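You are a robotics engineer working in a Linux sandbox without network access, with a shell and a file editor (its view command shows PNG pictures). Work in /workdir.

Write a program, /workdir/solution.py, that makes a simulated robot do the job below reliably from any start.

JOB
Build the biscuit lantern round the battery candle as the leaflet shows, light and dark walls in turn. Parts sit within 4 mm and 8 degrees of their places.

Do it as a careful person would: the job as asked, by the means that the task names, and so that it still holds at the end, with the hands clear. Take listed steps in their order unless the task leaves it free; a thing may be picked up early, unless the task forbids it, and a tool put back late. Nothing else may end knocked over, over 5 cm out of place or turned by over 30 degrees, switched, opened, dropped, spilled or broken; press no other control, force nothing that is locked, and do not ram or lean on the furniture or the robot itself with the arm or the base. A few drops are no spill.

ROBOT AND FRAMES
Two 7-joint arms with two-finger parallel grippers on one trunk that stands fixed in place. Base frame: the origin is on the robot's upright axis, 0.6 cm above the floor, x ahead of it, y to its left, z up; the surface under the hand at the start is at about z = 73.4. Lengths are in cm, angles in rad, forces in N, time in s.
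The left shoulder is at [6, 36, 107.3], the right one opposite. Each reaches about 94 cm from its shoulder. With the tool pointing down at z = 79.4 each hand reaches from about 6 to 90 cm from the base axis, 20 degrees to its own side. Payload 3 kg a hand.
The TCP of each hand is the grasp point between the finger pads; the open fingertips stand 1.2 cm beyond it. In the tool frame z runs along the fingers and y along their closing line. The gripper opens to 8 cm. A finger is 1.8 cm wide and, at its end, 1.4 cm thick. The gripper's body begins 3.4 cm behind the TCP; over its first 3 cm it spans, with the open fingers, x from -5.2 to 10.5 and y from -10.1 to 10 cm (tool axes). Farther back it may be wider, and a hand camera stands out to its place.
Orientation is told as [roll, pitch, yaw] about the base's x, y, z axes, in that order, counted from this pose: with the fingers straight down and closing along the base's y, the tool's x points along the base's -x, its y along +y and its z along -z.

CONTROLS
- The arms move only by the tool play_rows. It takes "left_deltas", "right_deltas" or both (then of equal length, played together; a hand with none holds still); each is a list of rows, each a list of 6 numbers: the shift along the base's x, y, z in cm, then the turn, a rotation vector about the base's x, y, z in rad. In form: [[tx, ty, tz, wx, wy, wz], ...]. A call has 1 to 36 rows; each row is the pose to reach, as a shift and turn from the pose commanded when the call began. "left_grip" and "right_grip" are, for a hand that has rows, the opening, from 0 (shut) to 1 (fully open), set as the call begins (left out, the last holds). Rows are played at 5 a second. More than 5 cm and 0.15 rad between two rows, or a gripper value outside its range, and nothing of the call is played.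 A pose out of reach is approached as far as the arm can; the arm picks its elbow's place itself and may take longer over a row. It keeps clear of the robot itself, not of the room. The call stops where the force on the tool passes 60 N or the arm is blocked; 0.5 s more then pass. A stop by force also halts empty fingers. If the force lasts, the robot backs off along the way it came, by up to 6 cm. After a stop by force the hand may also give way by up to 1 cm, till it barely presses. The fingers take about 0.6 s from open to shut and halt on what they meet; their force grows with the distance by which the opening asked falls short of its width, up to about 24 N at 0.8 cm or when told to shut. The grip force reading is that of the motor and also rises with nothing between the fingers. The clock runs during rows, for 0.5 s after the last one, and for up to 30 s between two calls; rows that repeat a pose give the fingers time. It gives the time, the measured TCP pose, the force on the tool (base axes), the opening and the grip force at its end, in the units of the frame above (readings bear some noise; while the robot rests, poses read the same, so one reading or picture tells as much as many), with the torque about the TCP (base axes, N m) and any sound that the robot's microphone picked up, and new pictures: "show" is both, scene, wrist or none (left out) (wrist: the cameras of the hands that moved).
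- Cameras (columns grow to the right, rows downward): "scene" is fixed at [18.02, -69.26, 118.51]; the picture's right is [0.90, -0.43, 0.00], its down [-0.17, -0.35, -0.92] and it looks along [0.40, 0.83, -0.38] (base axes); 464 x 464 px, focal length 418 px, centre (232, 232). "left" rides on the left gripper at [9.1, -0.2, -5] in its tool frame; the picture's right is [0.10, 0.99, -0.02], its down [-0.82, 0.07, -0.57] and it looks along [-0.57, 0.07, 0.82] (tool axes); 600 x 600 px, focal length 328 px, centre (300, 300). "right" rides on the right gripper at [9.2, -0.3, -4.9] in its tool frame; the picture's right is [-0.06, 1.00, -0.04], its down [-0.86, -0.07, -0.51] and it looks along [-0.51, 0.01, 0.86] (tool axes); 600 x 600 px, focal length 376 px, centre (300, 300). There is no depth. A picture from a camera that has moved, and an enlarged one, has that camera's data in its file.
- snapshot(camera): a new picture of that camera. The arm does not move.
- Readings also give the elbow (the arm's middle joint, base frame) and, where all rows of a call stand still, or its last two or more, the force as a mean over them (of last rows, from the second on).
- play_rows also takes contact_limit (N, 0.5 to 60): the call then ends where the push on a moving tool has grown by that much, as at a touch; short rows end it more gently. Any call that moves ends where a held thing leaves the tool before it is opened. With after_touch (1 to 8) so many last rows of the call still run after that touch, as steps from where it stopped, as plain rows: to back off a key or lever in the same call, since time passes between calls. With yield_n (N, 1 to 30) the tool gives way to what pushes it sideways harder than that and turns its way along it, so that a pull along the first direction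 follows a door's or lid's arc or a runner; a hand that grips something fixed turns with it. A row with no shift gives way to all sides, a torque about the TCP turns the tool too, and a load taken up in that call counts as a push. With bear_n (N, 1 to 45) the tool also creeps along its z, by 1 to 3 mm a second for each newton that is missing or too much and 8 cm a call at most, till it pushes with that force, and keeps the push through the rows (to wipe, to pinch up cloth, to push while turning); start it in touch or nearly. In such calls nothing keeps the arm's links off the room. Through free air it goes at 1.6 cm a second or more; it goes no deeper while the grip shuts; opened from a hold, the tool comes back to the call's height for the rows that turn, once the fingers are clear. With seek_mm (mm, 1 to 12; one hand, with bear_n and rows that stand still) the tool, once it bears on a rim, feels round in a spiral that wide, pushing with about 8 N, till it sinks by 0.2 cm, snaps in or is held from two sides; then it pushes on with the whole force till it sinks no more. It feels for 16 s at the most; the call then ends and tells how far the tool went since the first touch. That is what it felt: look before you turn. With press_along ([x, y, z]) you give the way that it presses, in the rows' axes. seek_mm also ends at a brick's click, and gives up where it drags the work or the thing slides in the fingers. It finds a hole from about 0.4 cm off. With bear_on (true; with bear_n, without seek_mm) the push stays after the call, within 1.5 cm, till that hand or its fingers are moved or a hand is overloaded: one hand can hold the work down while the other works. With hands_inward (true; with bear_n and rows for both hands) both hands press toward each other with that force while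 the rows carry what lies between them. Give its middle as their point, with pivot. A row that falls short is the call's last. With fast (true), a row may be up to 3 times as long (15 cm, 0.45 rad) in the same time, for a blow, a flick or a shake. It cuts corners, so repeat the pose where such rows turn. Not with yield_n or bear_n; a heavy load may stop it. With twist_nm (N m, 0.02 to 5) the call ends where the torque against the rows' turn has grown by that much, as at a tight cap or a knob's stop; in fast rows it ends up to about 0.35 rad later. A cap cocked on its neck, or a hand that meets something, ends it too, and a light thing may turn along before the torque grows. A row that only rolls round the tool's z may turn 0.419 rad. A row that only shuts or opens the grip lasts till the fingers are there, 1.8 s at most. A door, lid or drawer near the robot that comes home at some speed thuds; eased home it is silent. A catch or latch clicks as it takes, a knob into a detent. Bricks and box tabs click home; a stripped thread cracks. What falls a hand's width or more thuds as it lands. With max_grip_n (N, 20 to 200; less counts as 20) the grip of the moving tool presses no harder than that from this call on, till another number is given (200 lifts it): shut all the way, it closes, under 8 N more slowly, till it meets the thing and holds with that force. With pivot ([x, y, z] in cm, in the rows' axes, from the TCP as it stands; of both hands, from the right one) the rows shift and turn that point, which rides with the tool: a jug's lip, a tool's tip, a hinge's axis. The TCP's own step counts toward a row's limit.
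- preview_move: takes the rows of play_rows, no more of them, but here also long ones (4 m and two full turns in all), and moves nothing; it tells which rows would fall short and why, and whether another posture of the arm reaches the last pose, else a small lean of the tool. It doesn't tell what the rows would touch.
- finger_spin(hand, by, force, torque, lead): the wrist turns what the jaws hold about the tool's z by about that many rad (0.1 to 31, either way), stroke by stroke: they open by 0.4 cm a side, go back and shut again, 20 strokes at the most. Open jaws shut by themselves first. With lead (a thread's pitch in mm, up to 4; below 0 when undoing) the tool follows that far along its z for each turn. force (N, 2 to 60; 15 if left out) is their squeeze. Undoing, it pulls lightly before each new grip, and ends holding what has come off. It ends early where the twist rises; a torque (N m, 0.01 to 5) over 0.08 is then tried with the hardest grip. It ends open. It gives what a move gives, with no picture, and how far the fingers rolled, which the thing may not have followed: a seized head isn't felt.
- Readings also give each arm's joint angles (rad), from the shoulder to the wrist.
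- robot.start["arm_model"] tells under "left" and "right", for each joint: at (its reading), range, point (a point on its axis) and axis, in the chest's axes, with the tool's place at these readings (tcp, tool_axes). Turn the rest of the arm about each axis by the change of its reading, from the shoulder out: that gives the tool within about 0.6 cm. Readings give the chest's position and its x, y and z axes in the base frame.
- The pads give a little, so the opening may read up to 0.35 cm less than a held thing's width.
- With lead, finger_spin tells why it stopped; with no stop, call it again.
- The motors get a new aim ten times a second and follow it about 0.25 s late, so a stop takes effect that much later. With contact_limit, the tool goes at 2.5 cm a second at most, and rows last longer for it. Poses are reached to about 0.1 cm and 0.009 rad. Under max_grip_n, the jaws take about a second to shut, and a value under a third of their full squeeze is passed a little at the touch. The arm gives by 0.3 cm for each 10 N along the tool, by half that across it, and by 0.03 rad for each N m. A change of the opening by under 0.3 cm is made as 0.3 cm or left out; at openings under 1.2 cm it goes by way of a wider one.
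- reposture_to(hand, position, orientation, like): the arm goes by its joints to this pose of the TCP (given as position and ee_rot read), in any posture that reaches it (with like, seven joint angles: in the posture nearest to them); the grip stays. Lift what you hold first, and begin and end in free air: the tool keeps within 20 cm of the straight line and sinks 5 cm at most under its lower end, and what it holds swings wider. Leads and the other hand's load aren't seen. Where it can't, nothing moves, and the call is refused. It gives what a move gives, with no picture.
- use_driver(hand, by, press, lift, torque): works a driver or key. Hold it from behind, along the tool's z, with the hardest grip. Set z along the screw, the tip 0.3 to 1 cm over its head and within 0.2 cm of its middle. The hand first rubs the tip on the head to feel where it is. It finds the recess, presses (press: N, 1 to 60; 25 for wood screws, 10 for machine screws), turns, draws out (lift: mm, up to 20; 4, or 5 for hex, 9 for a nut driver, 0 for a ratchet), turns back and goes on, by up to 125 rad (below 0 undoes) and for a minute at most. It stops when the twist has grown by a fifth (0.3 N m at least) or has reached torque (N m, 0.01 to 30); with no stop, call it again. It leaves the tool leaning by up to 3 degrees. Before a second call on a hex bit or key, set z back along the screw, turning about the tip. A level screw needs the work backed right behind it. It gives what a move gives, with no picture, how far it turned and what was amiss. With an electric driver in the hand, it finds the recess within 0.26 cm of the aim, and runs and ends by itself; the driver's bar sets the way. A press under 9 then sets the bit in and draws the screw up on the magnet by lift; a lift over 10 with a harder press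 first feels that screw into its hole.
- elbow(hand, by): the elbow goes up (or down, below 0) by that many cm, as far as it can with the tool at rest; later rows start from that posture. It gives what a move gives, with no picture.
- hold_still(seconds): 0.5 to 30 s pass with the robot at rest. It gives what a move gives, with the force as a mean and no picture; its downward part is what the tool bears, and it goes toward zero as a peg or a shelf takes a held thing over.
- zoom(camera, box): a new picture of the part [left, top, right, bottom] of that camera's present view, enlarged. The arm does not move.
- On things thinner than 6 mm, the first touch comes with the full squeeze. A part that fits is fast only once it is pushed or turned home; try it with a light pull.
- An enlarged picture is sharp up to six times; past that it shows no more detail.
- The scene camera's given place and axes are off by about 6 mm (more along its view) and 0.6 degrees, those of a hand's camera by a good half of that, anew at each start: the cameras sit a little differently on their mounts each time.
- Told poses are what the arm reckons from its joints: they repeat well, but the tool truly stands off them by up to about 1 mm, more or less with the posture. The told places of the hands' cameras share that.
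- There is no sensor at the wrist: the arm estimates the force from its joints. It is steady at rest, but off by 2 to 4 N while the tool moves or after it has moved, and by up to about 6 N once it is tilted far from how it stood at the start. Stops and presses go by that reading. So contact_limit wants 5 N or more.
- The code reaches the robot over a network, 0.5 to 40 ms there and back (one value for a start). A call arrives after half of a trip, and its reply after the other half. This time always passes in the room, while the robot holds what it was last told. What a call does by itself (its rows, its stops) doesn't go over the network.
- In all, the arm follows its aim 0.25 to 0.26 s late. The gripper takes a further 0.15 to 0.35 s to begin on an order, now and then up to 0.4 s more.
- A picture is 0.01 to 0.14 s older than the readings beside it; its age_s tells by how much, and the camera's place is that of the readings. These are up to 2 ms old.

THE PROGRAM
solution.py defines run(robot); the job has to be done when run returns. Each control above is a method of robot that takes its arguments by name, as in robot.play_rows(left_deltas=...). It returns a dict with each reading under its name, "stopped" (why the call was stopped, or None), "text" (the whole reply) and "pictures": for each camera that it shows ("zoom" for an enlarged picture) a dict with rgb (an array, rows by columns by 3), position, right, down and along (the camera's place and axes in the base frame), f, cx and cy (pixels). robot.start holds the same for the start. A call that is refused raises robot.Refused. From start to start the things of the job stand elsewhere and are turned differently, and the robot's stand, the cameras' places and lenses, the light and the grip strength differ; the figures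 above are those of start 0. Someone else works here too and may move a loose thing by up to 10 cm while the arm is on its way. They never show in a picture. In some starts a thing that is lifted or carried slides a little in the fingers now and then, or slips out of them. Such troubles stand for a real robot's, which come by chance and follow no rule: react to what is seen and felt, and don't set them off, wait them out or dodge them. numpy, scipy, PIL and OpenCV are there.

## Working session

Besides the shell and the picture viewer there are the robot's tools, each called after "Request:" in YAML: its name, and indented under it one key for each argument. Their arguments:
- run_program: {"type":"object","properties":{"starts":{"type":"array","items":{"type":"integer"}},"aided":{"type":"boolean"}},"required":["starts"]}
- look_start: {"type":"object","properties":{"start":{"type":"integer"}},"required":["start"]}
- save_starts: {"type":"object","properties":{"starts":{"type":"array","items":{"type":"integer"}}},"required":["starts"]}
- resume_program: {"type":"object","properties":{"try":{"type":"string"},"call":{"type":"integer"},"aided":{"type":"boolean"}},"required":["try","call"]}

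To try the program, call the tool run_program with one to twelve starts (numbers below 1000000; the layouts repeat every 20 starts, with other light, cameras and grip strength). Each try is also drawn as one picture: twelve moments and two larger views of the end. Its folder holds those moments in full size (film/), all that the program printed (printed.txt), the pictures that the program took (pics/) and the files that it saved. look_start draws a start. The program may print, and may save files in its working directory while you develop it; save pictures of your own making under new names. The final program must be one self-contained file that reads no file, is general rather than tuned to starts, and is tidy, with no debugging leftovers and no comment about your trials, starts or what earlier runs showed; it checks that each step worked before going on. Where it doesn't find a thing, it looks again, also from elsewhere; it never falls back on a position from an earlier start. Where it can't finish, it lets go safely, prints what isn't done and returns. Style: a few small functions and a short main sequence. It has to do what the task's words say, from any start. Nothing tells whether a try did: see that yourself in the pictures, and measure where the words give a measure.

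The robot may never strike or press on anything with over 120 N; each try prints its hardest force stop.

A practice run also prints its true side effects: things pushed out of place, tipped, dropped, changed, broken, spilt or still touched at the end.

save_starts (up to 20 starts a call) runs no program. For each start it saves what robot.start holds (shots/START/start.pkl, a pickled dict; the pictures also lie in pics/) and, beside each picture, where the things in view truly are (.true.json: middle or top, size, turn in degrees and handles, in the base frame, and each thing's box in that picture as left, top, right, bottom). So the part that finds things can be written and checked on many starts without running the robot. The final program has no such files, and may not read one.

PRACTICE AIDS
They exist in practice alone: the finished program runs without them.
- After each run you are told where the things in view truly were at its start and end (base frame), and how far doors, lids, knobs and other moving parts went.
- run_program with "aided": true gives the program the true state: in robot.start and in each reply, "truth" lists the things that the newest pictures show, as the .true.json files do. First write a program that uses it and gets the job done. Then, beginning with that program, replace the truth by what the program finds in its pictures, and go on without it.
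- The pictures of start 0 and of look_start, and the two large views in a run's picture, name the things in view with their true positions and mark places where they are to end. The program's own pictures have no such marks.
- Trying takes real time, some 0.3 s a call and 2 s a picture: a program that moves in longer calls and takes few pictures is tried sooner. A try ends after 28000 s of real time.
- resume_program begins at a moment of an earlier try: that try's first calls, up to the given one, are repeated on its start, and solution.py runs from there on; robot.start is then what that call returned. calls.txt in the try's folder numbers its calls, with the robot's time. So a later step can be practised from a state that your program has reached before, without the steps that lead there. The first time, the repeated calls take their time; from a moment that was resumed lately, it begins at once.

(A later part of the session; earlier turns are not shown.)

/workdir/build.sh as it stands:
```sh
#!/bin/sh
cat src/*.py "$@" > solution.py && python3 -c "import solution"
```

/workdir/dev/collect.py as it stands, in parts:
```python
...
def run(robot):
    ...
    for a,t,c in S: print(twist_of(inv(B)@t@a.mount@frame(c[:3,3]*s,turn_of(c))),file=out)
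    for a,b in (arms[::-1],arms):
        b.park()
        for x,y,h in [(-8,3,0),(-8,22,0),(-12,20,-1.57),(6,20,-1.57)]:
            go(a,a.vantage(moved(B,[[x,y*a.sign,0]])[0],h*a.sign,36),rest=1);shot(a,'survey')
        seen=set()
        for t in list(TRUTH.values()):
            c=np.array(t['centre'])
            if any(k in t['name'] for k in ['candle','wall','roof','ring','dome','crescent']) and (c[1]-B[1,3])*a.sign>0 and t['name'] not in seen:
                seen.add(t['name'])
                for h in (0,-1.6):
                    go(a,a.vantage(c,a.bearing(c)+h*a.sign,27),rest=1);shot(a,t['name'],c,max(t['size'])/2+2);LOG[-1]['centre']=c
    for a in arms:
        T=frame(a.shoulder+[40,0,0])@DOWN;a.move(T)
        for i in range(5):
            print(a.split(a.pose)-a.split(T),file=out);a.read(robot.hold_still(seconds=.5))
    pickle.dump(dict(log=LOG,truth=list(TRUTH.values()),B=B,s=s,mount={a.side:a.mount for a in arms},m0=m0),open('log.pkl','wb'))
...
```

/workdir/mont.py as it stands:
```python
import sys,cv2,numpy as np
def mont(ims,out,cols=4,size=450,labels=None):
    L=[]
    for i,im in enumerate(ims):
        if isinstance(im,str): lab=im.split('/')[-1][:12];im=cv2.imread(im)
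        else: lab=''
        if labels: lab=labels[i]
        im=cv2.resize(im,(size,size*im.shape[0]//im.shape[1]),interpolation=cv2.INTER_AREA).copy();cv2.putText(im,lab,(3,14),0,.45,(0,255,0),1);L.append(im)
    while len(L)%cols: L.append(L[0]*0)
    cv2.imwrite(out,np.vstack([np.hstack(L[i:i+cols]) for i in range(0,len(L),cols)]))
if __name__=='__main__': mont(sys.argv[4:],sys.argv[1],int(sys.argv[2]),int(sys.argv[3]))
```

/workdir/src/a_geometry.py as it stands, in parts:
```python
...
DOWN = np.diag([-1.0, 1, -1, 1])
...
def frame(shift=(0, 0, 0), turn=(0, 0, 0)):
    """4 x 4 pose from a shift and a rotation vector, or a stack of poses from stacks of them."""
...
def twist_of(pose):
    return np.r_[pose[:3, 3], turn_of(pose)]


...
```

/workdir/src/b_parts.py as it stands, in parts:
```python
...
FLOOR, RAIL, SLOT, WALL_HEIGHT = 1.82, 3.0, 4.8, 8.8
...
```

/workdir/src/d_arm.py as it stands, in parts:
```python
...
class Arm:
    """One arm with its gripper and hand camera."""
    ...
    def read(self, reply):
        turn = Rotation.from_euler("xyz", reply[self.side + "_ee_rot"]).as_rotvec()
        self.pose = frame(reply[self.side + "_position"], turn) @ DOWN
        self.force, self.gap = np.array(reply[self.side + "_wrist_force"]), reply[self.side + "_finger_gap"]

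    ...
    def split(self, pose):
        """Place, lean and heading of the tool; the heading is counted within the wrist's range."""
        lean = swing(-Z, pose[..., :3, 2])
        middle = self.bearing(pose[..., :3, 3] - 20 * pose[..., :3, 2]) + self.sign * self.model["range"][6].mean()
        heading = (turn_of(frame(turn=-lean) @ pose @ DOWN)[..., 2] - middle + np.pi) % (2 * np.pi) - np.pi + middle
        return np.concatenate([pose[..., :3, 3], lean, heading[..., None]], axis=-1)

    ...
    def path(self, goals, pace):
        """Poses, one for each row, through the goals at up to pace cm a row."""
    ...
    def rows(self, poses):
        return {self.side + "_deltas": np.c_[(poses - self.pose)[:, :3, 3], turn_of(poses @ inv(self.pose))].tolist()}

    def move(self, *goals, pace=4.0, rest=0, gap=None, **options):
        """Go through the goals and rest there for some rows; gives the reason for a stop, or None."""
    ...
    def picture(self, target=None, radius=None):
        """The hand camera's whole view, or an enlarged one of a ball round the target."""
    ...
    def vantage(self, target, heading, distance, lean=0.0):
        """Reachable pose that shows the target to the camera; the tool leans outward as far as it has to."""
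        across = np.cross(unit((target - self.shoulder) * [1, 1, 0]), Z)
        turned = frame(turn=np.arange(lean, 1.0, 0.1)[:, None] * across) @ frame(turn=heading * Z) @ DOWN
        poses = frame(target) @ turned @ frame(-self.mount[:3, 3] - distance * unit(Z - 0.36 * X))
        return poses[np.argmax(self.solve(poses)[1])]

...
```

Request:
run_program:
  starts: [100,101,103,104,105,107,108,109,111,115]
  aided: true

```text
start 100: the program ran to its end; ended at 143 s after 92 calls; force stops 0; side effects: none; picture: runs/006_start100/film.png
truly, at the start (base frame, cm): battery candle middle [51.1, -8.3, 76.4], turned 148.0 degrees; star wall middle [61.9, 33.8, 79.0], turned -96.0 degrees; arch wall middle [55.2, 32.8, 79.0], turned -93.0 degrees; star wall middle [70.6, 23.1, 79.0], turned -93.0 degrees; arch wall middle [52.6, 22.8, 79.0], turned 103.0 degrees; star wall middle [69.7, 34.0, 79.0], turned 82.0 degrees; arch wall middle [60.7, 21.3, 79.0], turned -75.0 degrees; lantern roof middle [69.7, -15.9, 77.9], turned -80.0 degrees; large ring biscuit middle [47.8, 8.9, 75.3], turned 8.0 degrees; small ring biscuit middle [42.5, -19.7, 74.9], turned -103.0 degrees; meringue dome middle [77.4, 0.8, 75.7], turned 79.0 degrees; crescent topper middle [46.1, -17.2, 77.7], turned 38.0 degrees; cookie pack middle [52.2, -31.3, 75.2], turned -82.0 degrees; cookie pack middle [68.5, -31.1, 75.2], turned -93.0 degrees; cookie pack middle [57.6, -41.8, 75.2], turned -87.0 degrees; cookie pack middle [45.9, -40.9, 75.2], turned -89.0 degrees
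truly, at the end (base frame, cm): battery candle middle [51.1, -8.3, 76.4], turned 148.0 degrees; star wall middle [61.9, 33.8, 79.0], turned -96.0 degrees; arch wall middle [55.2, 32.8, 79.0], turned -93.0 degrees; star wall middle [70.6, 23.1, 79.0], turned -93.0 degrees; arch wall middle [52.6, 22.8, 79.0], turned 103.0 degrees; star wall middle [69.7, 34.0, 79.0], turned 82.0 degrees; arch wall middle [60.7, 21.3, 79.0], turned -75.0 degrees; lantern roof middle [69.7, -15.9, 77.9], turned -80.0 degrees; large ring biscuit middle [47.8, 8.9, 75.3], turned 8.0 degrees; small ring biscuit middle [42.5, -19.7, 74.9], turned -103.0 degrees; meringue dome middle [77.4, 0.8, 75.7], turned 79.0 degrees; crescent topper middle [46.1, -17.2, 77.7], turned 38.0 degrees; cookie pack middle [45.9, -40.9, 75.2], turned -89.0 degrees; cookie pack middle [52.2, -31.3, 75.2], turned -82.0 degrees; cookie pack middle [57.6, -41.8, 75.2], turned -87.0 degrees; brown carton left bottom flap middle [43.7, -56.2, 74.5], turned to 0.0 degrees (shut 90.0, open 0.0)
truly, parts that move: brown carton left bottom flap turns from 90 (shut) to 0 (open) degrees: 0 at the start, 0 to 0 on the way, 0 at the end
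base [64.292  7.291 74.621  0.     0.    -0.053] 15.941585871311222 [([64.3, 7.3, 76.1], 16.0, [74.6, 77.6])]
real 149.84670519828796

start 101: the program crashed; ended at 109 s after 64 calls; force stops 0; side effects: none; picture: runs/006_start101/film.png
truly, at the start (base frame, cm): battery candle middle [79.8, 9.3, 77.7], turned -36.0 degrees; star wall middle [59.9, 33.1, 80.3], turned 85.0 degrees; arch wall middle [66.7, 43.7, 80.3], turned 85.0 degrees; star wall middle [63.7, 37.2, 80.3], turned 80.0 degrees; arch wall middle [55.3, 41.1, 80.3], turned 107.0 degrees; star wall middle [70.2, 44.2, 80.3], turned 81.0 degrees; arch wall middle [73.5, 35.8, 80.3], turned 94.0 degrees; lantern roof middle [79.9, -3.2, 79.2], turned -10.0 degrees; large ring biscuit middle [64.8, 1.9, 76.6], turned 51.0 degrees; small ring biscuit middle [52.5, 9.4, 76.6], turned 43.0 degrees; meringue dome middle [51.4, 15.8, 77.1], turned -40.0 degrees; crescent topper middle [54.9, -9.5, 79.0], turned -3.0 degrees; cookie pack middle [62.3, -18.0, 76.7], turned -96.0 degrees; cookie pack middle [78.4, -19.5, 76.7], turned -97.0 degrees; lantern base middle [69.0, 19.4, 77.4], turned -86.0 degrees; wooden parts board middle [67.0, 19.3, 76.1], turned -86.0 degrees
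truly, at the end (base frame, cm): battery candle middle [79.8, 9.3, 77.7], turned -36.0 degrees; star wall middle [59.9, 33.1, 80.3], turned 85.0 degrees; arch wall middle [66.7, 43.7, 80.3], turned 85.0 degrees; star wall middle [63.7, 37.2, 80.3], turned 80.0 degrees; arch wall middle [55.3, 41.1, 80.3], turned 107.0 degrees; star wall middle [70.2, 44.2, 80.3], turned 81.0 degrees; arch wall middle [73.5, 35.8, 80.3], turned 94.0 degrees; lantern roof middle [79.9, -3.2, 79.2], turned -10.0 degrees; large ring biscuit middle [64.8, 1.9, 76.6], turned 51.0 degrees; small ring biscuit middle [52.5, 9.4, 76.6], turned 43.0 degrees; meringue dome middle [51.4, 15.8, 77.1], turned -40.0 degrees; crescent topper middle [54.9, -9.5, 79.0], turned -3.0 degrees; brown carton left wall middle [67.1, -43.9, 75.8], turned to 2.0 degrees (shut 90.0, open 0.0); brown carton left bottom flap middle [59.4, -40.3, 75.8], turned to 0.0 degrees (shut 90.0, open 0.0); brown carton left top flap middle [74.8, -47.5, 75.8], turned to 0.0 degrees (shut 90.0, open 0.0); brown carton front bottom flap middle [57.6, -43.3, 75.2], turned to 0.0 degrees (shut 90.0, open 0.0)
truly, parts that move: brown carton front bottom flap turns from 90 (shut) to 0 (open) degrees: 0 at the start, 0 to 0 on the way, 0 at the end; brown carton left bottom flap turns from 90 (shut) to 0 (open) degrees: 0 at the start, 0 to 0 on the way, 0 at the end; brown carton left wall turns from 90 (shut) to 0 (open) degrees: 2 at the start, 2 to 2 on the way, 2 at the end; brown carton left top flap turns from 90 (shut) to 0 (open) degrees: 0 at the start, 0 to 0 on the way, 0 at the end
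no base left 0 21 0
no base left -2.9 24 0
no base right -2.9 24 0
base [69.013 19.374 76.006  0.     0.     0.063] 15.87454596786142 [([69.0, 19.4, 77.4], 15.9, [76.0, 78.9])]
Traceback (most recent call last):
  File "solution.py", line 450, in run
    go(a,a.vantage(c,a.bearing(c)+h*a.sign,27),rest=1);shot(a,t['name'],c,max(t['size'])/2+2);LOG[-1]['centre']=c
                                                                              ~^^^^^^^^
KeyError: 'size'

start 103: the program ran to its end; ended at 145 s after 92 calls; force stops 0; side effects: none; picture: runs/006_start103/film.png
truly, at the start (base frame, cm): battery candle middle [38.3, 35.5, 77.3], turned -114.0 degrees; star wall middle [43.0, 40.4, 79.9], turned 101.0 degrees; arch wall middle [44.3, 33.2, 79.9], turned -96.0 degrees; star wall middle [53.2, 40.7, 79.9], turned 96.0 degrees; arch wall middle [51.6, 31.4, 79.9], turned -100.0 degrees; star wall middle [63.0, 41.1, 79.9], turned 102.0 degrees; arch wall middle [59.2, 33.3, 79.9], turned 95.0 degrees; lantern roof middle [70.0, -7.4, 78.9], turned 63.0 degrees; large ring biscuit middle [71.5, 17.9, 76.2], turned 153.0 degrees; small ring biscuit middle [40.6, 2.4, 76.2], turned 42.0 degrees; meringue dome middle [45.2, 2.9, 76.7], turned 99.0 degrees; crescent topper middle [47.3, -8.9, 78.6], turned -103.0 degrees; folded teal t-shirt middle [52.5, 65.0, 77.3], turned -82.0 degrees; folded teal t-shirt middle [53.2, 64.3, 75.3], turned -85.0 degrees; lantern base middle [58.4, 16.2, 77.1], turned -84.0 degrees; wooden parts board middle [56.4, 16.0, 75.7], turned -84.0 degrees
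truly, at the end (base frame, cm): battery candle middle [38.3, 35.5, 77.3], turned -114.0 degrees; star wall middle [43.0, 40.4, 79.9], turned 101.0 degrees; arch wall middle [44.3, 33.2, 79.9], turned -96.0 degrees; star wall middle [53.2, 40.7, 79.9], turned 96.0 degrees; arch wall middle [51.6, 31.4, 79.9], turned -100.0 degrees; star wall middle [63.0, 41.1, 79.9], turned 102.0 degrees; arch wall middle [59.2, 33.3, 79.9], turned 95.0 degrees; lantern roof middle [70.0, -7.4, 78.9], turned 63.0 degrees; large ring biscuit middle [71.5, 17.9, 76.2], turned 153.0 degrees; small ring biscuit middle [40.6, 2.4, 76.2], turned 42.0 degrees; meringue dome middle [45.2, 2.9, 76.7], turned 99.0 degrees; crescent topper middle [47.3, -8.9, 78.6], turned -103.0 degrees; cookie pack middle [49.3, -35.2, 76.3], turned -88.0 degrees; cookie pack middle [56.3, -23.9, 78.6], turned -123.0 degrees; cookie pack middle [63.1, -33.7, 78.6], turned -76.0 degrees; brown carton left bottom flap middle [50.9, -48.5, 75.4], turned to 0.0 degrees (shut 90.0, open 0.0)
truly, parts that move: brown carton left bottom flap turns from 90 (shut) to 0 (open) degrees: 0 at the start, 0 to 0 on the way, 0 at the end; brown carton left wall turns from 90 (shut) to 0 (open) degrees: 2 at the start, 2 to 2 on the way, 2 at the end
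no base left 0 21 0
no base left -2.9 24 0
base [58.42  16.25  75.637  0.     0.     0.11 ] 15.88091921601961 [([58.4, 16.2, 77.1], 15.9, [75.6, 78.6])]
real 149.12589383125305

start 104: the program ran to its end; ended at 144 s after 92 calls; force stops 0; side effects: none; picture: runs/006_start104/film.png
truly, at the start (base frame, cm): battery candle middle [59.8, 13.4, 76.2], turned -151.0 degrees; star wall middle [54.8, 15.5, 78.6], turned -109.0 degrees; arch wall middle [64.2, 15.4, 78.6], turned -95.0 degrees; star wall middle [62.4, 22.9, 78.6], turned -110.0 degrees; arch wall middle [55.6, 25.5, 78.6], turned -92.0 degrees; star wall middle [72.3, 22.9, 78.6], turned 85.0 degrees; arch wall middle [69.1, 14.7, 78.6], turned 79.0 degrees; lantern roof middle [71.9, -20.4, 77.6], turned 151.0 degrees; large ring biscuit middle [49.9, -30.2, 74.1], turned -81.0 degrees; small ring biscuit middle [46.9, -16.9, 75.2], turned -74.0 degrees; meringue dome middle [50.3, 11.9, 75.6], turned -101.0 degrees; crescent topper middle [50.6, -20.3, 77.4], turned -174.0 degrees; folded teal t-shirt middle [69.1, 49.2, 76.4], turned -94.0 degrees; lantern base middle [65.3, 0.3, 76.0], turned -95.0 degrees; folded teal t-shirt middle [69.6, 48.4, 74.4], turned -96.0 degrees; wooden parts board middle [63.4, 0.4, 74.7], turned -95.0 degrees
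truly, at the end (base frame, cm): battery candle middle [59.8, 13.4, 76.2], turned -151.0 degrees; star wall middle [54.8, 15.5, 78.6], turned -109.0 degrees; arch wall middle [64.2, 15.4, 78.6], turned -95.0 degrees; star wall middle [62.4, 22.9, 78.6], turned -110.0 degrees; arch wall middle [55.6, 25.5, 78.6], turned -92.0 degrees; star wall middle [72.3, 22.9, 78.6], turned 85.0 degrees; arch wall middle [69.1, 14.7, 78.6], turned 79.0 degrees; lantern roof middle [71.9, -20.4, 77.6], turned 151.0 degrees; large ring biscuit middle [49.9, -30.2, 74.1], turned -81.0 degrees; small ring biscuit middle [46.9, -16.9, 75.2], turned -74.0 degrees; meringue dome middle [50.3, 11.9, 75.6], turned -101.0 degrees; crescent topper middle [50.6, -20.3, 77.4], turned -174.0 degrees; cookie pack middle [53.6, -38.9, 75.4], turned -99.0 degrees; cookie pack middle [46.8, -47.4, 76.3], turned 87.0 degrees; cookie pack middle [58.8, -48.4, 75.4], turned -97.0 degrees; cookie pack middle [68.9, -37.0, 75.4], turned -104.0 degrees
truly, parts that move: brown carton left bottom flap turns from 90 (shut) to 0 (open) degrees: 0 at the start, 0 to 0 on the way, 0 at the end
base [65.304  0.294 74.65   0.     0.    -0.084] 14.826365989509132 [([65.3, 0.3, 76.0], 14.8, [74.6, 77.3])]
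real 152.50462341308594

start 105: the program crashed; ended at 102 s after 60 calls; force stops 0; side effects: none; picture: runs/006_start105/film.png
truly, at the start (base frame, cm): battery candle middle [46.2, -0.3, 75.6], turned -85.0 degrees; star wall middle [55.4, 23.2, 78.7], turned 104.0 degrees; arch wall middle [63.2, 24.6, 78.7], turned 100.0 degrees; star wall middle [72.5, 15.4, 78.7], turned -93.0 degrees; arch wall middle [63.2, 14.6, 78.7], turned 103.0 degrees; star wall middle [74.3, 23.4, 78.7], turned 89.0 degrees; arch wall middle [57.2, 16.3, 78.7], turned -93.0 degrees; lantern roof middle [71.3, -18.3, 77.7], turned -86.0 degrees; large ring biscuit middle [55.6, -29.3, 75.0], turned 58.0 degrees; small ring biscuit middle [47.2, -11.6, 75.1], turned 99.0 degrees; meringue dome middle [50.8, 26.3, 75.6], turned -88.0 degrees; crescent topper middle [49.3, -25.9, 77.4], turned 60.0 degrees; cookie pack middle [55.7, -37.5, 78.0], turned -99.0 degrees; lantern base middle [66.4, 0.3, 75.9], turned -93.0 degrees; wooden parts board middle [64.4, 0.4, 74.6], turned -93.0 degrees; cookie pack middle [71.6, -38.9, 75.1], turned -123.0 degrees
truly, at the end (base frame, cm): battery candle middle [46.2, -0.3, 75.6], turned -85.0 degrees; star wall middle [55.4, 23.2, 78.7], turned 104.0 degrees; arch wall middle [63.2, 24.6, 78.7], turned 100.0 degrees; star wall middle [72.5, 15.4, 78.7], turned -93.0 degrees; arch wall middle [63.2, 14.6, 78.7], turned 103.0 degrees; star wall middle [74.3, 23.4, 78.7], turned 89.0 degrees; arch wall middle [57.2, 16.3, 78.7], turned -93.0 degrees; lantern roof middle [71.3, -18.3, 77.7], turned -86.0 degrees; large ring biscuit middle [55.6, -29.3, 75.0], turned 58.0 degrees; small ring biscuit middle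 [47.2, -11.6, 75.1], turned 99.0 degrees; meringue dome middle [50.8, 26.3, 75.6], turned -88.0 degrees; crescent topper middle [49.3, -25.9, 77.4], turned 60.0 degrees; brown carton left wall middle [56.8, -62.8, 74.4], turned to 2.0 degrees (shut 90.0, open 0.0); brown carton middle [56.6, -66.3, 73.7], turned -93.0 degrees; brown carton left bottom flap middle [48.3, -62.3, 74.4], turned to 0.0 degrees (shut 90.0, open 0.0); brown carton left top flap middle [65.3, -63.3, 74.4], turned to 0.0 degrees (shut 90.0, open 0.0)
truly, parts that move: brown carton left wall turns from 90 (shut) to 0 (open) degrees: 2 at the start, 2 to 2 on the way, 2 at the end; brown carton left top flap turns from 90 (shut) to 0 (open) degrees: 0 at the start, 0 to 0 on the way, 0 at the end; brown carton left bottom flap turns from 90 (shut) to 0 (open) degrees: 0 at the start, 0 to 0 on the way, 0 at the end
base [66.351  0.26  74.587  0.     0.    -0.056] 15.291015618751103 [([66.4, 0.3, 75.9], 15.3, [74.5, 77.4])]
Traceback (most recent call last):
  File "solution.py", line 450, in run
    go(a,a.vantage(c,a.bearing(c)+h*a.sign,27),rest=1);shot(a,t['name'],c,max(t['size'])/2+2);LOG[-1]['centre']=c
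                                                                              ~^^^^^^^^
KeyError: 'size'

start 107: the program ran to its end; ended at 143 s after 92 calls; force stops 0; side effects: none; picture: runs/006_start107/film.png
truly, at the start (base frame, cm): battery candle middle [55.1, -11.1, 76.0], turned -64.0 degrees; star wall middle [56.0, 36.5, 78.5], turned 98.0 degrees; arch wall middle [45.4, 29.6, 78.5], turned -81.0 degrees; star wall middle [59.7, 28.8, 78.5], turned -96.0 degrees; arch wall middle [46.8, 36.6, 78.5], turned -84.0 degrees; star wall middle [59.4, 36.8, 78.5], turned 93.0 degrees; arch wall middle [54.8, 30.9, 78.5], turned -82.0 degrees; lantern roof middle [69.3, -10.5, 77.4], turned 49.0 degrees; large ring biscuit middle [41.2, -0.2, 74.7], turned -79.0 degrees; small ring biscuit middle [71.9, 6.7, 75.0], turned -11.0 degrees; meringue dome middle [47.4, 22.3, 75.4], turned 103.0 degrees; crescent topper middle [45.1, -12.9, 77.2], turned -38.0 degrees; cookie pack middle [68.1, -25.7, 75.0], turned -95.0 degrees; cookie pack middle [48.2, -25.9, 75.0], turned -91.0 degrees; cookie pack middle [62.3, -35.0, 75.0], turned -92.0 degrees; cookie pack middle [50.5, -34.8, 76.0], turned 90.0 degrees
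truly, at the end (base frame, cm): battery candle middle [55.1, -11.1, 76.0], turned -64.0 degrees; star wall middle [56.0, 36.5, 78.5], turned 98.0 degrees; arch wall middle [45.4, 29.6, 78.5], turned -81.0 degrees; star wall middle [59.7, 28.8, 78.5], turned -96.0 degrees; arch wall middle [46.8, 36.6, 78.5], turned -84.0 degrees; star wall middle [59.4, 36.8, 78.5], turned 93.0 degrees; arch wall middle [54.8, 30.9, 78.5], turned -82.0 degrees; lantern roof middle [69.3, -10.5, 77.4], turned 49.0 degrees; large ring biscuit middle [41.2, -0.2, 74.7], turned -79.0 degrees; small ring biscuit middle [71.9, 6.7, 75.0], turned -11.0 degrees; meringue dome middle [47.4, 22.3, 75.4], turned 103.0 degrees; crescent topper middle [45.1, -12.9, 77.2], turned -38.0 degrees; cookie pack middle [50.5, -34.8, 76.0], turned 90.0 degrees; cookie pack middle [48.2, -25.9, 75.0], turned -91.0 degrees; brown carton left bottom flap middle [54.2, -47.6, 74.3], turned to 0.0 degrees (shut 90.0, open 0.0); cookie pack middle [62.3, -35.0, 75.0], turned -92.0 degrees
truly, parts that move: brown carton left bottom flap turns from 90 (shut) to 0 (open) degrees: 0 at the start, 0 to 0 on the way, 0 at the end; brown carton front bottom flap turns from 90 (shut) to 0 (open) degrees: 0 at the start, 0 to 0 on the way, 0 at the end
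base [58.785 14.418 74.51   0.     0.     0.102] 14.862890950197166 [([58.8, 14.4, 75.8], 14.9, [74.4, 77.2])]
real 150.26499152183533

start 108: the program crashed; ended at 89 s after 52 calls; force stops 0; side effects: none; picture: runs/006_start108/film.png
truly, at the start (base frame, cm): battery candle middle [85.4, 26.0, 77.0], turned 62.0 degrees; star wall middle [61.4, 33.4, 79.6], turned -105.0 degrees; arch wall middle [69.9, 29.3, 79.6], turned -81.0 degrees; star wall middle [72.7, 40.2, 79.6], turned -84.0 degrees; arch wall middle [77.0, 33.0, 79.6], turned 81.0 degrees; star wall middle [79.0, 40.3, 79.6], turned 91.0 degrees; arch wall middle [65.2, 39.7, 79.6], turned -86.0 degrees; lantern roof middle [76.3, -3.1, 78.5], turned 146.0 degrees; large ring biscuit middle [55.8, 29.5, 76.0], turned -175.0 degrees; small ring biscuit middle [64.0, -9.5, 76.0], turned 118.0 degrees; meringue dome middle [59.3, 39.3, 76.4], turned 84.0 degrees; crescent topper middle [60.4, -7.4, 78.3], turned 90.0 degrees; cookie pack middle [65.0, -21.6, 76.0], turned -87.0 degrees; cookie pack middle [59.4, -34.6, 76.0], turned -90.0 degrees; cookie pack middle [80.8, -21.8, 77.0], turned -141.0 degrees; cookie pack middle [73.2, -35.1, 77.0], turned -82.0 degrees
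truly, at the end (base frame, cm): battery candle middle [85.4, 26.0, 77.0], turned 62.0 degrees; star wall middle [61.4, 33.4, 79.6], turned -105.0 degrees; arch wall middle [69.9, 29.3, 79.6], turned -81.0 degrees; star wall middle [72.7, 40.2, 79.6], turned -84.0 degrees; arch wall middle [77.0, 33.0, 79.6], turned 81.0 degrees; star wall middle [79.0, 40.3, 79.6], turned 91.0 degrees; arch wall middle [65.2, 39.7, 79.6], turned -86.0 degrees; lantern roof middle [76.3, -3.1, 78.5], turned 146.0 degrees; large ring biscuit middle [55.8, 29.5, 76.0], turned -175.0 degrees; small ring biscuit middle [64.0, -9.5, 76.0], turned 118.0 degrees; meringue dome middle [59.3, 39.3, 76.4], turned 84.0 degrees; crescent topper middle [60.4, -7.4, 78.3], turned 90.0 degrees; brown carton left wall middle [69.5, -47.6, 75.2], turned to 2.0 degrees (shut 90.0, open 0.0); brown carton middle [69.5, -51.1, 74.5], turned -89.0 degrees; brown carton left bottom flap middle [61.0, -47.8, 75.2], turned to 0.0 degrees (shut 90.0, open 0.0); brown carton left top flap middle [78.0, -47.5, 75.2], turned to 0.0 degrees (shut 90.0, open 0.0)
truly, parts that move: brown carton left bottom flap turns from 90 (shut) to 0 (open) degrees: 0 at the start, 0 to 0 on the way, 0 at the end; brown carton front bottom flap turns from 90 (shut) to 0 (open) degrees: 0 at the start, 0 to 0 on the way, 0 at the end; brown carton left wall turns from 90 (shut) to 0 (open) degrees: 2 at the start, 2 to 2 on the way, 2 at the end; brown carton left top flap turns from 90 (shut) to 0 (open) degrees: 0 at the start, 0 to 0 on the way, 0 at the end
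no base right -2.9 24 0
base [74.142 15.947 75.361  0.     0.     0.02 ] 15.487154432480509 [([74.2, 16.0, 76.8], 15.5, [75.3, 78.2])]
Traceback (most recent call last):
  File "solution.py", line 450, in run
    go(a,a.vantage(c,a.bearing(c)+h*a.sign,27),rest=1);shot(a,t['name'],c,max(t['size'])/2+2);LOG[-1]['centre']=c
                                                                              ~^^^^^^^^
KeyError: 'size'

start 109: the program ran to its end; ended at 142 s after 92 calls; force stops 0; side effects: none; picture: runs/006_start109/film.png
truly, at the start (base frame, cm): battery candle middle [79.3, 9.7, 77.3], turned 106.0 degrees; star wall middle [64.1, 28.4, 79.8], turned 74.0 degrees; arch wall middle [55.9, 28.5, 79.8], turned 66.0 degrees; star wall middle [62.5, 18.6, 79.8], turned 95.0 degrees; arch wall middle [56.9, 18.6, 79.8], turned 84.0 degrees; star wall middle [70.4, 26.0, 79.8], turned 77.0 degrees; arch wall middle [70.0, 17.1, 79.8], turned 93.0 degrees; lantern roof middle [69.7, -20.5, 78.8], turned -104.0 degrees; large ring biscuit middle [49.7, 10.3, 76.3], turned 169.0 degrees; small ring biscuit middle [45.4, -9.7, 76.3], turned -138.0 degrees; meringue dome middle [80.5, 0.9, 76.3], turned 94.0 degrees; crescent topper middle [47.6, -22.3, 78.5], turned -102.0 degrees; cookie pack middle [65.6, -36.4, 78.9], turned -89.0 degrees; lantern base middle [65.0, 2.4, 77.1], turned -96.0 degrees; folded teal t-shirt middle [69.9, 51.3, 77.5], turned -95.0 degrees; cookie pack middle [46.2, -34.5, 76.4], turned -106.0 degrees
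truly, at the end (base frame, cm): battery candle middle [79.3, 9.7, 77.3], turned 106.0 degrees; star wall middle [64.1, 28.4, 79.8], turned 74.0 degrees; arch wall middle [55.9, 28.5, 79.8], turned 66.0 degrees; star wall middle [62.5, 18.6, 79.8], turned 95.0 degrees; arch wall middle [56.9, 18.6, 79.8], turned 84.0 degrees; star wall middle [70.4, 26.0, 79.8], turned 77.0 degrees; arch wall middle [70.0, 17.1, 79.8], turned 93.0 degrees; lantern roof middle [69.7, -20.5, 78.8], turned -104.0 degrees; large ring biscuit middle [49.7, 10.3, 76.3], turned 169.0 degrees; small ring biscuit middle [45.4, -9.7, 76.3], turned -138.0 degrees; meringue dome middle [80.5, 0.9, 76.3], turned 94.0 degrees; crescent topper middle [47.6, -22.3, 78.5], turned -102.0 degrees; cookie pack middle [46.2, -34.5, 76.4], turned -106.0 degrees; cookie pack middle [45.3, -43.2, 76.4], turned -104.0 degrees; cookie pack middle [65.6, -36.4, 78.9], turned -89.0 degrees; cookie pack middle [56.8, -47.7, 76.4], turned -93.0 degrees
truly, parts that move: brown carton left bottom flap turns from 90 (shut) to 0 (open) degrees: 0 at the start, 0 to 0 on the way, 0 at the end
no base left 1.2 24 0
no base right 0 21 0
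base [65.033  2.423 75.724  0.     0.    -0.109] 15.034099903942812 [([65.0, 2.4, 77.1], 15.1, [75.7, 78.5])]
real 151.15314245224

start 111: the program ran to its end; ended at 144 s after 92 calls; force stops 0; side effects: none; picture: runs/006_start111/film.png
truly, at the start (base frame, cm): battery candle middle [58.4, -4.1, 76.2], turned -47.0 degrees; star wall middle [76.6, 21.0, 78.6], turned 85.0 degrees; arch wall middle [69.2, 21.6, 78.6], turned 85.0 degrees; star wall middle [66.5, 15.5, 78.6], turned -103.0 degrees; arch wall middle [59.2, 22.7, 78.6], turned 101.0 degrees; star wall middle [63.0, 12.3, 78.6], turned 95.0 degrees; arch wall middle [74.2, 12.6, 78.6], turned 81.0 degrees; lantern roof middle [73.5, -30.2, 77.6], turned -12.0 degrees; large ring biscuit middle [49.3, -3.3, 74.7], turned -99.0 degrees; small ring biscuit middle [57.0, 1.0, 75.1], turned 41.0 degrees; meringue dome middle [80.0, 20.1, 75.6], turned -69.0 degrees; crescent topper middle [55.0, -24.6, 77.4], turned -170.0 degrees; lantern base middle [69.5, -1.8, 75.9], turned -95.0 degrees; wooden parts board middle [67.6, -1.6, 74.6], turned -95.0 degrees; folded teal t-shirt middle [73.4, 47.2, 76.4], turned -94.0 degrees; folded teal t-shirt middle [74.0, 46.4, 74.3], turned -96.0 degrees
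truly, at the end (base frame, cm): battery candle middle [58.4, -4.1, 76.2], turned -47.0 degrees; star wall middle [76.6, 21.0, 78.6], turned 85.0 degrees; arch wall middle [69.2, 21.6, 78.6], turned 85.0 degrees; star wall middle [66.5, 15.5, 78.6], turned -103.0 degrees; arch wall middle [59.2, 22.7, 78.6], turned 101.0 degrees; star wall middle [63.0, 12.3, 78.6], turned 95.0 degrees; arch wall middle [74.2, 12.6, 78.6], turned 81.0 degrees; lantern roof middle [73.5, -30.2, 77.6], turned -12.0 degrees; large ring biscuit middle [49.3, -3.3, 74.7], turned -99.0 degrees; small ring biscuit middle [57.0, 1.0, 75.1], turned 41.0 degrees; meringue dome middle [80.0, 20.1, 75.6], turned -69.0 degrees; crescent topper middle [55.0, -24.6, 77.4], turned -170.0 degrees; cookie pack middle [48.7, -49.3, 75.2], turned -135.0 degrees; cookie pack middle [58.6, -43.1, 75.2], turned -91.0 degrees; cookie pack middle [69.6, -41.9, 75.2], turned -93.0 degrees; cookie pack middle [66.1, -52.2, 76.0], turned -150.0 degrees
truly, parts that move: brown carton left bottom flap turns from 90 (shut) to 0 (open) degrees: 0 at the start, 0 to 0 on the way, 0 at the end
base [69.466 -1.75  74.603  0.     0.    -0.09 ] 14.869791005130638 [([69.5, -1.8, 75.9], 14.9, [74.5, 77.3])]
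real 149.98638772964478

start 115: the program ran to its end; ended at 142 s after 92 calls; force stops 0; side effects: none; picture: runs/006_start115/film.png
truly, at the start (base frame, cm): battery candle middle [63.7, 20.0, 76.2], turned 76.0 degrees; star wall middle [75.0, 12.4, 78.8], turned -92.0 degrees; arch wall middle [68.9, 20.5, 78.8], turned 80.0 degrees; star wall middle [65.5, 10.8, 78.8], turned 93.0 degrees; arch wall middle [59.6, 21.6, 78.8], turned 88.0 degrees; star wall middle [74.0, 21.6, 78.8], turned 89.0 degrees; arch wall middle [56.9, 14.4, 78.8], turned -82.0 degrees; lantern roof middle [74.1, -19.8, 77.8], turned -170.0 degrees; large ring biscuit middle [54.5, 2.8, 75.2], turned 9.0 degrees; small ring biscuit middle [55.4, -13.6, 75.2], turned -146.0 degrees; meringue dome middle [48.0, -20.7, 75.0], turned -165.0 degrees; crescent topper middle [53.2, -30.3, 77.5], turned -47.0 degrees; lantern base middle [69.1, -3.2, 76.0], turned -92.0 degrees; wooden parts board middle [67.1, -3.1, 74.6], turned -92.0 degrees; folded teal t-shirt middle [70.3, 45.8, 76.3], turned -91.0 degrees; folded teal t-shirt middle [70.9, 45.1, 74.3], turned -93.0 degrees
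truly, at the end (base frame, cm): battery candle middle [63.7, 20.0, 76.2], turned 76.0 degrees; star wall middle [75.0, 12.4, 78.8], turned -92.0 degrees; arch wall middle [68.9, 20.5, 78.8], turned 80.0 degrees; star wall middle [65.5, 10.8, 78.8], turned 93.0 degrees; arch wall middle [59.6, 21.6, 78.8], turned 88.0 degrees; star wall middle [74.0, 21.6, 78.8], turned 89.0 degrees; arch wall middle [56.9, 14.4, 78.8], turned -82.0 degrees; lantern roof middle [74.1, -19.8, 77.8], turned -170.0 degrees; large ring biscuit middle [54.5, 2.8, 75.2], turned 9.0 degrees; small ring biscuit middle [55.4, -13.6, 75.2], turned -146.0 degrees; meringue dome middle [48.0, -20.7, 75.0], turned -165.0 degrees; crescent topper middle [53.2, -30.3, 77.5], turned -47.0 degrees; cookie pack middle [56.9, -41.0, 75.9], turned 47.0 degrees; cookie pack middle [51.1, -51.4, 75.1], turned -102.0 degrees; cookie pack middle [69.0, -40.9, 75.1], turned -114.0 degrees; folded teal t-shirt middle [70.3, 45.8, 76.3], turned -91.0 degrees
base [69.07  -3.236 74.546  0.     0.    -0.035] 15.649063953921091 [([69.1, -3.2, 76.0], 15.7, [74.5, 77.5])]
real 148.60608625411987
```

```bash
cd /workdir
cat runs/*start104/log.txt
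```

```text
[(np.float32(0.8154326), array([65. ,  1. , 77.4])), (np.float32(0.83476436), array([64.75,  0.75, 77.4 ]))]
[-0.015  0.011  0.017  0.001 -0.001 -0.   ]
[-0.001 -0.022 -0.003 -0.     0.     0.   ]
[-0.003 -0.033 -0.01  -0.002 -0.001  0.001]
[ 0.021 -0.008 -0.006  0.    -0.001 -0.001]
[ 0.003  0.006 -0.013  0.001  0.     0.   ]
[ 0.018 -0.061  0.018 -0.001 -0.002 -0.   ]
[-0.031  0.027  0.007  0.001  0.    -0.001]
[ 0.013  0.021  0.029  0.001 -0.001 -0.   ]
[ 0.004  0.007 -0.015  0.001 -0.002  0.002]
[ 0.012  0.019  0.004 -0.     0.     0.001]
[ 0.002 -0.025 -0.011  0.    -0.001 -0.001]
[-0.031  0.038 -0.01   0.003 -0.001 -0.   ]
[ 0.03   0.     0.02  -0.009 -0.002  0.    -0.   ]
[ 0.03  -0.01   0.02  -0.009 -0.002  0.    -0.003]
[ 0.03  -0.01   0.02  -0.009 -0.002  0.    -0.003]
[ 0.03  -0.01   0.02  -0.009 -0.002  0.    -0.003]
[ 0.03  -0.01   0.02  -0.009 -0.002  0.    -0.003]
[-0.06   0.07  -0.05  -0.004 -0.004  0.     0.003]
[-0.07   0.04  -0.07   0.    -0.003  0.     0.003]
[-0.07   0.04  -0.07   0.    -0.003  0.     0.003]
[-0.07   0.03  -0.07   0.    -0.003  0.     0.003]
[-0.07   0.03  -0.07   0.    -0.003  0.     0.003]
```

```bash
cd /workdir; sed -i "s/if any(k in t\['name'\] for k/if 'carton' not in t['name'] and any(k in t['name'] for k/" dev/collect.py
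cat > dev/exp1.py <<'E'

np.set_printoptions(precision=3,suppress=True,linewidth=170)
def run(robot):
    out=open('log.txt','w')
    a=Arm(robot,'left');b=Arm(robot,'right');aim=[a.pose.copy()]
    def go(T,pace=4,rest=0,gap=None,**k):
        real=a.pose;a.pose=aim[0];P=np.array([*a.path([T],pace),*[T]*rest]);rows=a.rows(P)
        if gap is not None: k['left_grip']=gap/8
        r=robot.play_rows(**rows,**k);a.read(r);aim[0]=a.pose.copy() if r['stopped'] else T
        return r
    T=frame([64,7,95],-1.6*Z)@DOWN
    r=go(T);print('err',a.split(a.pose)-a.split(T),r['time_s'],file=out)
    for d in [(0,0,0)]*3+[(.03,0,0)]*5+[(0,-.05,0)]*4+[(0,0,-.5)]*4+[(0,0,2)]:
        T=frame(d)@T;r=go(T,rest=2,pace=.3);print(d,a.split(a.pose)-a.split(T),a.force,r['time_s'],file=out)
    B=frame([64.29,7.29,74.62],-.053*Z)
    b.move(b.vantage(B[:3,3]+4*Z,1.0,46,.6))
    W=frame([70.6,23.1,74.62],np.radians(-93)*Z);G=frame([0,0,7.9])@DOWN
    go(frame(5*Z)@W@G,gap=1.8);a.picture();go(W@G,pace=1);r=go(W@G,gap=0);print(r['text'],file=out)
    go(frame(11*Z)@W@G,pace=2)
    S=B@frame([-SLOT,0,FLOOR],-np.pi/2*Z)
    go(frame(9*Z)@S@G);go(frame(1.8*Z)@S@G);a.picture();b.picture(B[:3,3]+5*Z,10)
    for d in [(0,0),(.08,0),(-.08,0),(.15,0),(-.15,0),(.25,0),(-.25,0),(0,.12),(0,-.12),(0,.22),(0,-.22),(0,0)]:
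        T=S@frame([*d,0])@G
        go(frame(1.8*Z)@T,pace=1,rest=1);f0=a.force
        print(d,'above',twist_of(inv(S)@a.pose@inv(G)),f0,file=out)
        r=go(frame(-.05*Z)@T,pace=.2,contact_limit=7)
        print('   ->',twist_of(inv(S)@a.pose@inv(G)),a.force-f0,a.gap,r['stopped'],file=out)
        b.picture(S[:3,3]+Z,3.5)
    print(r['text'],file=out)
    go(aim[0],gap=1.8);go(frame(6*Z)@aim[0],pace=1);b.picture(B[:3,3]+5*Z,10)
E
./build.sh dev/exp1.py
```

```text
(no output)
```

Request:
run_program:
  starts: [0]
  aided: true

```text
start 0: the program ran to its end; ended at 82 s after 67 calls; force stops 0; side effects: none; picture: runs/007_start0/film.png
truly, at the start (base frame, cm): battery candle middle [51.1, -8.3, 76.4], turned 148.0 degrees; star wall middle [61.9, 33.8, 79.0], turned -96.0 degrees; arch wall middle [55.2, 32.8, 79.0], turned -93.0 degrees; star wall middle [70.6, 23.1, 79.0], turned -93.0 degrees; arch wall middle [52.6, 22.8, 79.0], turned 103.0 degrees; star wall middle [69.7, 34.0, 79.0], turned 82.0 degrees; arch wall middle [60.7, 21.3, 79.0], turned -75.0 degrees; lantern roof middle [69.7, -15.9, 77.9], turned -80.0 degrees; large ring biscuit middle [47.8, 8.9, 75.3], turned 8.0 degrees; small ring biscuit middle [42.5, -19.7, 74.9], turned -103.0 degrees; meringue dome middle [77.4, 0.8, 75.7], turned 79.0 degrees; crescent topper middle [46.1, -17.2, 77.7], turned 38.0 degrees; cookie pack middle [52.2, -31.3, 75.2], turned -82.0 degrees; lantern base middle [64.3, 7.3, 76.1], turned -93.0 degrees; wooden parts board middle [62.3, 7.4, 74.7], turned -93.0 degrees; cookie pack middle [68.5, -31.1, 75.2], turned -93.0 degrees
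truly, at the end (base frame, cm): battery candle middle [51.1, -8.3, 76.4], turned 148.0 degrees; star wall middle [61.9, 33.8, 79.0], turned -96.0 degrees; arch wall middle [55.2, 32.8, 79.0], turned -93.0 degrees; star wall middle [59.4, 7.6, 80.9], turned -93.0 degrees; arch wall middle [52.6, 22.8, 79.0], turned 103.0 degrees; star wall middle [69.7, 34.0, 79.0], turned 82.0 degrees; arch wall middle [60.7, 21.3, 79.0], turned -75.0 degrees; lantern roof middle [69.7, -15.9, 77.9], turned -80.0 degrees; large ring biscuit middle [47.8, 8.9, 75.3], turned 8.0 degrees; small ring biscuit middle [42.5, -19.7, 74.9], turned -103.0 degrees; meringue dome middle [77.4, 0.8, 75.7], turned 79.0 degrees; crescent topper middle [46.1, -17.2, 77.7], turned 38.0 degrees; lantern base middle [64.2, 7.4, 76.1], turned -93.0 degrees; wooden parts board middle [62.3, 7.4, 74.7], turned -93.0 degrees; leaflet middle [96.0, 0.6, 86.7], turned -95.0 degrees; cookie pack middle [52.2, -31.3, 75.2], turned -82.0 degrees
```

```bash
cd /workdir; grep -v -e ^right -e ^chest $(ls -d runs/*_start0 | tail -1)/log.txt | cut -c1-260
```

```text
err [-0.02  -0.05   0.03   0.003  0.004 -0.    -0.002] 2.9
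(0, 0, 0) [ 0.    -0.03   0.01   0.002  0.003 -0.     0.003] [-0.5  0.7 -1.8] 4.0
(0, 0, 0) [ 0.    -0.03   0.01   0.002  0.003 -0.     0.003] [-0.6  0.8 -1.7] 5.2
(0, 0, 0) [ 0.    -0.03   0.01   0.002  0.003 -0.     0.003] [-0.6  0.9 -1.7] 6.2
(0.03, 0, 0) [-0.03  -0.03   0.01   0.002  0.003 -0.     0.003] [-0.6  0.9 -1.8] 7.4
(0.03, 0, 0) [-0.06  -0.03   0.01   0.002  0.003 -0.     0.003] [-0.5  0.9 -1.7] 8.5
(0.03, 0, 0) [-0.01  -0.06   0.01   0.002  0.003 -0.     0.003] [-0.8  0.9 -1.2] 9.6
(0.03, 0, 0) [ 0.02   0.02  -0.01   0.002  0.003 -0.     0.003] [-0.5  0.9 -1. ] 10.7
(0.03, 0, 0) [-0.01   0.02  -0.01   0.002  0.003 -0.     0.003] [-0.6  0.9 -1. ] 11.8
(0, -0.05, 0) [ 0.03   0.02   0.02   0.002  0.003 -0.     0.003] [ 0.2  0.1 -1.6] 12.9
(0, -0.05, 0) [-0.03  -0.05   0.01   0.002  0.003 -0.     0.003] [ 0.2 -0.1 -1.3] 14.0
(0, -0.05, 0) [-0.03  -0.     0.01   0.002  0.003 -0.     0.003] [ 0.3 -0.2 -1.3] 15.1
(0, -0.05, 0) [ 0.03  -0.08   0.01   0.002  0.003 -0.     0.003] [-0.3 -0.1 -1.1] 16.2
(0, 0, -0.5) [ 0.03  -0.08   0.05   0.002  0.003 -0.     0.003] [ 0.1  0.1 -0.1] 17.5
(0, 0, -0.5) [ 0.05  -0.07  -0.03   0.002  0.003 -0.     0.003] [ 0.7 -1.4 -0.1] 18.8
(0, 0, -0.5) [-0.01  -0.03   0.04   0.002  0.003 -0.     0.003] [-0.1 -0.7 -1. ] 20.1
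(0, 0, -0.5) [ 0.    -0.02   0.04   0.002  0.003 -0.     0.003] [ 0.5  0.1 -1.4] 21.4
(0, 0, 2) [-0.02  -0.04  -0.02   0.002  0.003 -0.     0.003] [-0.1 -0.7 -1.6] 23.7
time_s: 30.8
left_position: [70.61, 23.07, 82.52]
left_ee_rot: [-0.004, 0.002, -1.62]
left_wrist_force: [-0.4, -0.7, 0.5]
left_mean force: [-0.64, -0.72, 0.29]
left_moment: [-0.14, -0.12, 0.09]
left_finger_gap: 0.56
left_finger_force: 24.2
left_joint angles: [0.023, 0.675, 0.19, 1.768, -0.183, 0.719, -1.309]
left_elbow: [31.99, 33.81, 126.9]
left joints allow a turn about the tool's z of: [2.793, -4.014]
(0, 0) above [ 0.032  0.019  1.83  -0.002  0.    -0.003] [ 0.  -1.2  1.2]
   -> [ 0.025  0.05   0.05  -0.002  0.002 -0.003] [-2.3 -0.1  0.7] 0.56 None
(0.08, 0) above [ 0.036 -0.051  1.81  -0.002  0.    -0.003] [-0.7 -0.2  2.1]
   -> [ 0.104  0.064  0.03  -0.002  0.002 -0.003] [-2.3 -1.  -0.4] 0.56 None
(-0.08, 0) above [-0.124 -0.059  1.8   -0.002  0.    -0.003] [ 0.1  1.4 -1.1]
   -> [-0.084  0.024  0.05  -0.002  0.002 -0.003] [-0.2 -2.5  1.5] 0.56 None
(0.15, 0) above [ 0.172  0.027  1.85  -0.002  0.    -0.003] [-0.3  0.1  1. ]
   -> [ 0.182  0.037  0.06  -0.002  0.    -0.003] [-0.6 -2.3  0.8] 0.56 None
(-0.15, 0) above [-0.087  0.003  1.8   -0.002  0.    -0.003] [-0.2 -1.5 -1.1]
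   -> [-0.118  0.031  0.08  -0.002  0.    -0.003] [-0.8  3.1  2.3] 0.56 stopped in row 10 (left hand): the force on the tool changed by as much as was asked; the commanded pose now lies on the row's line, as far along as the tool got
(0.25, 0) above [ 0.197 -0.031  1.8    0.002  0.     0.003] [-0.8 -0.2 -0.7]
   -> [ 0.205 -0.016  0.06   0.     0.     0.003] [-1.   0.7  3. ] 0.56 None
(-0.25, 0) above [-0.245 -0.02   1.8    0.     0.     0.004] [ 0.   0.5 -1.9]
   -> [-0.232  0.002  0.05  -0.     0.002  0.004] [-1.5 -1.3  6.4] 0.56 None
(0, 0.12) above [-0.022  0.122  1.8    0.     0.     0.004] [-0.2 -0.3 -0.2]
   -> [0.01  0.084 0.03  0.    0.    0.003] [-1.3 -0.2  2.5] 0.56 None
(0, -0.12) above [ 0.013 -0.156  1.74   0.     0.     0.004] [-2.9 -2.1 -0.7]
   -> [ 0.031 -0.135  0.05   0.     0.     0.004] [0.9 1.3 1.6] 0.56 None
(0, 0.22) above [0.06  0.283 1.84  0.002 0.    0.004] [-0.5  0.  -0.2]
   -> [0.011 0.244 0.07  0.    0.    0.004] [-1.4 -0.5  2. ] 0.56 stopped in row 10 (left hand): the force on the tool changed by as much as was asked; the commanded pose now lies on the row's line, as far along as the tool got
(0, -0.22) above [-0.033 -0.249  1.78   0.     0.     0.003] [-1.5  0.9  2.2]
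   -> [-0.063 -0.225  0.02   0.002  0.     0.004] [ 1.5 -0.1  1.9] 0.56 None
(0, 0) above [-0.023 -0.058  1.78   0.     0.     0.003] [-0.7 -1.4  0.5]
   -> [-0.013 -0.057  0.04   0.     0.     0.003] [-0.2  0.3  1.1] 0.56 None
time_s: 79.0
left_position: [59.44, 7.56, 84.38]
left_ee_rot: [0.0, 0.0, -1.621]
left_wrist_force: [-0.9, -1.1, 1.6]
left_moment: [-0.05, 0.01, -0.05]
left_finger_gap: 0.56
left_finger_force: 24.3
left_joint angles: [0.206, 0.52, 0.286, 2.004, -0.236, 0.649, -0.974]
left_elbow: [27.59, 29.09, 130.8]
left joints allow a turn about the tool's z of: [3.142, -3.84]
```

```bash
cd /workdir
python3 -c "
from mont import *
import glob
f=sorted(glob.glob('runs/007_start0/pics/*.png'))[3:]
mont([f[i] for i in (0,1,2,8,9,15)],'v/a.jpg',3,500)"
```

```text
(no output)
```

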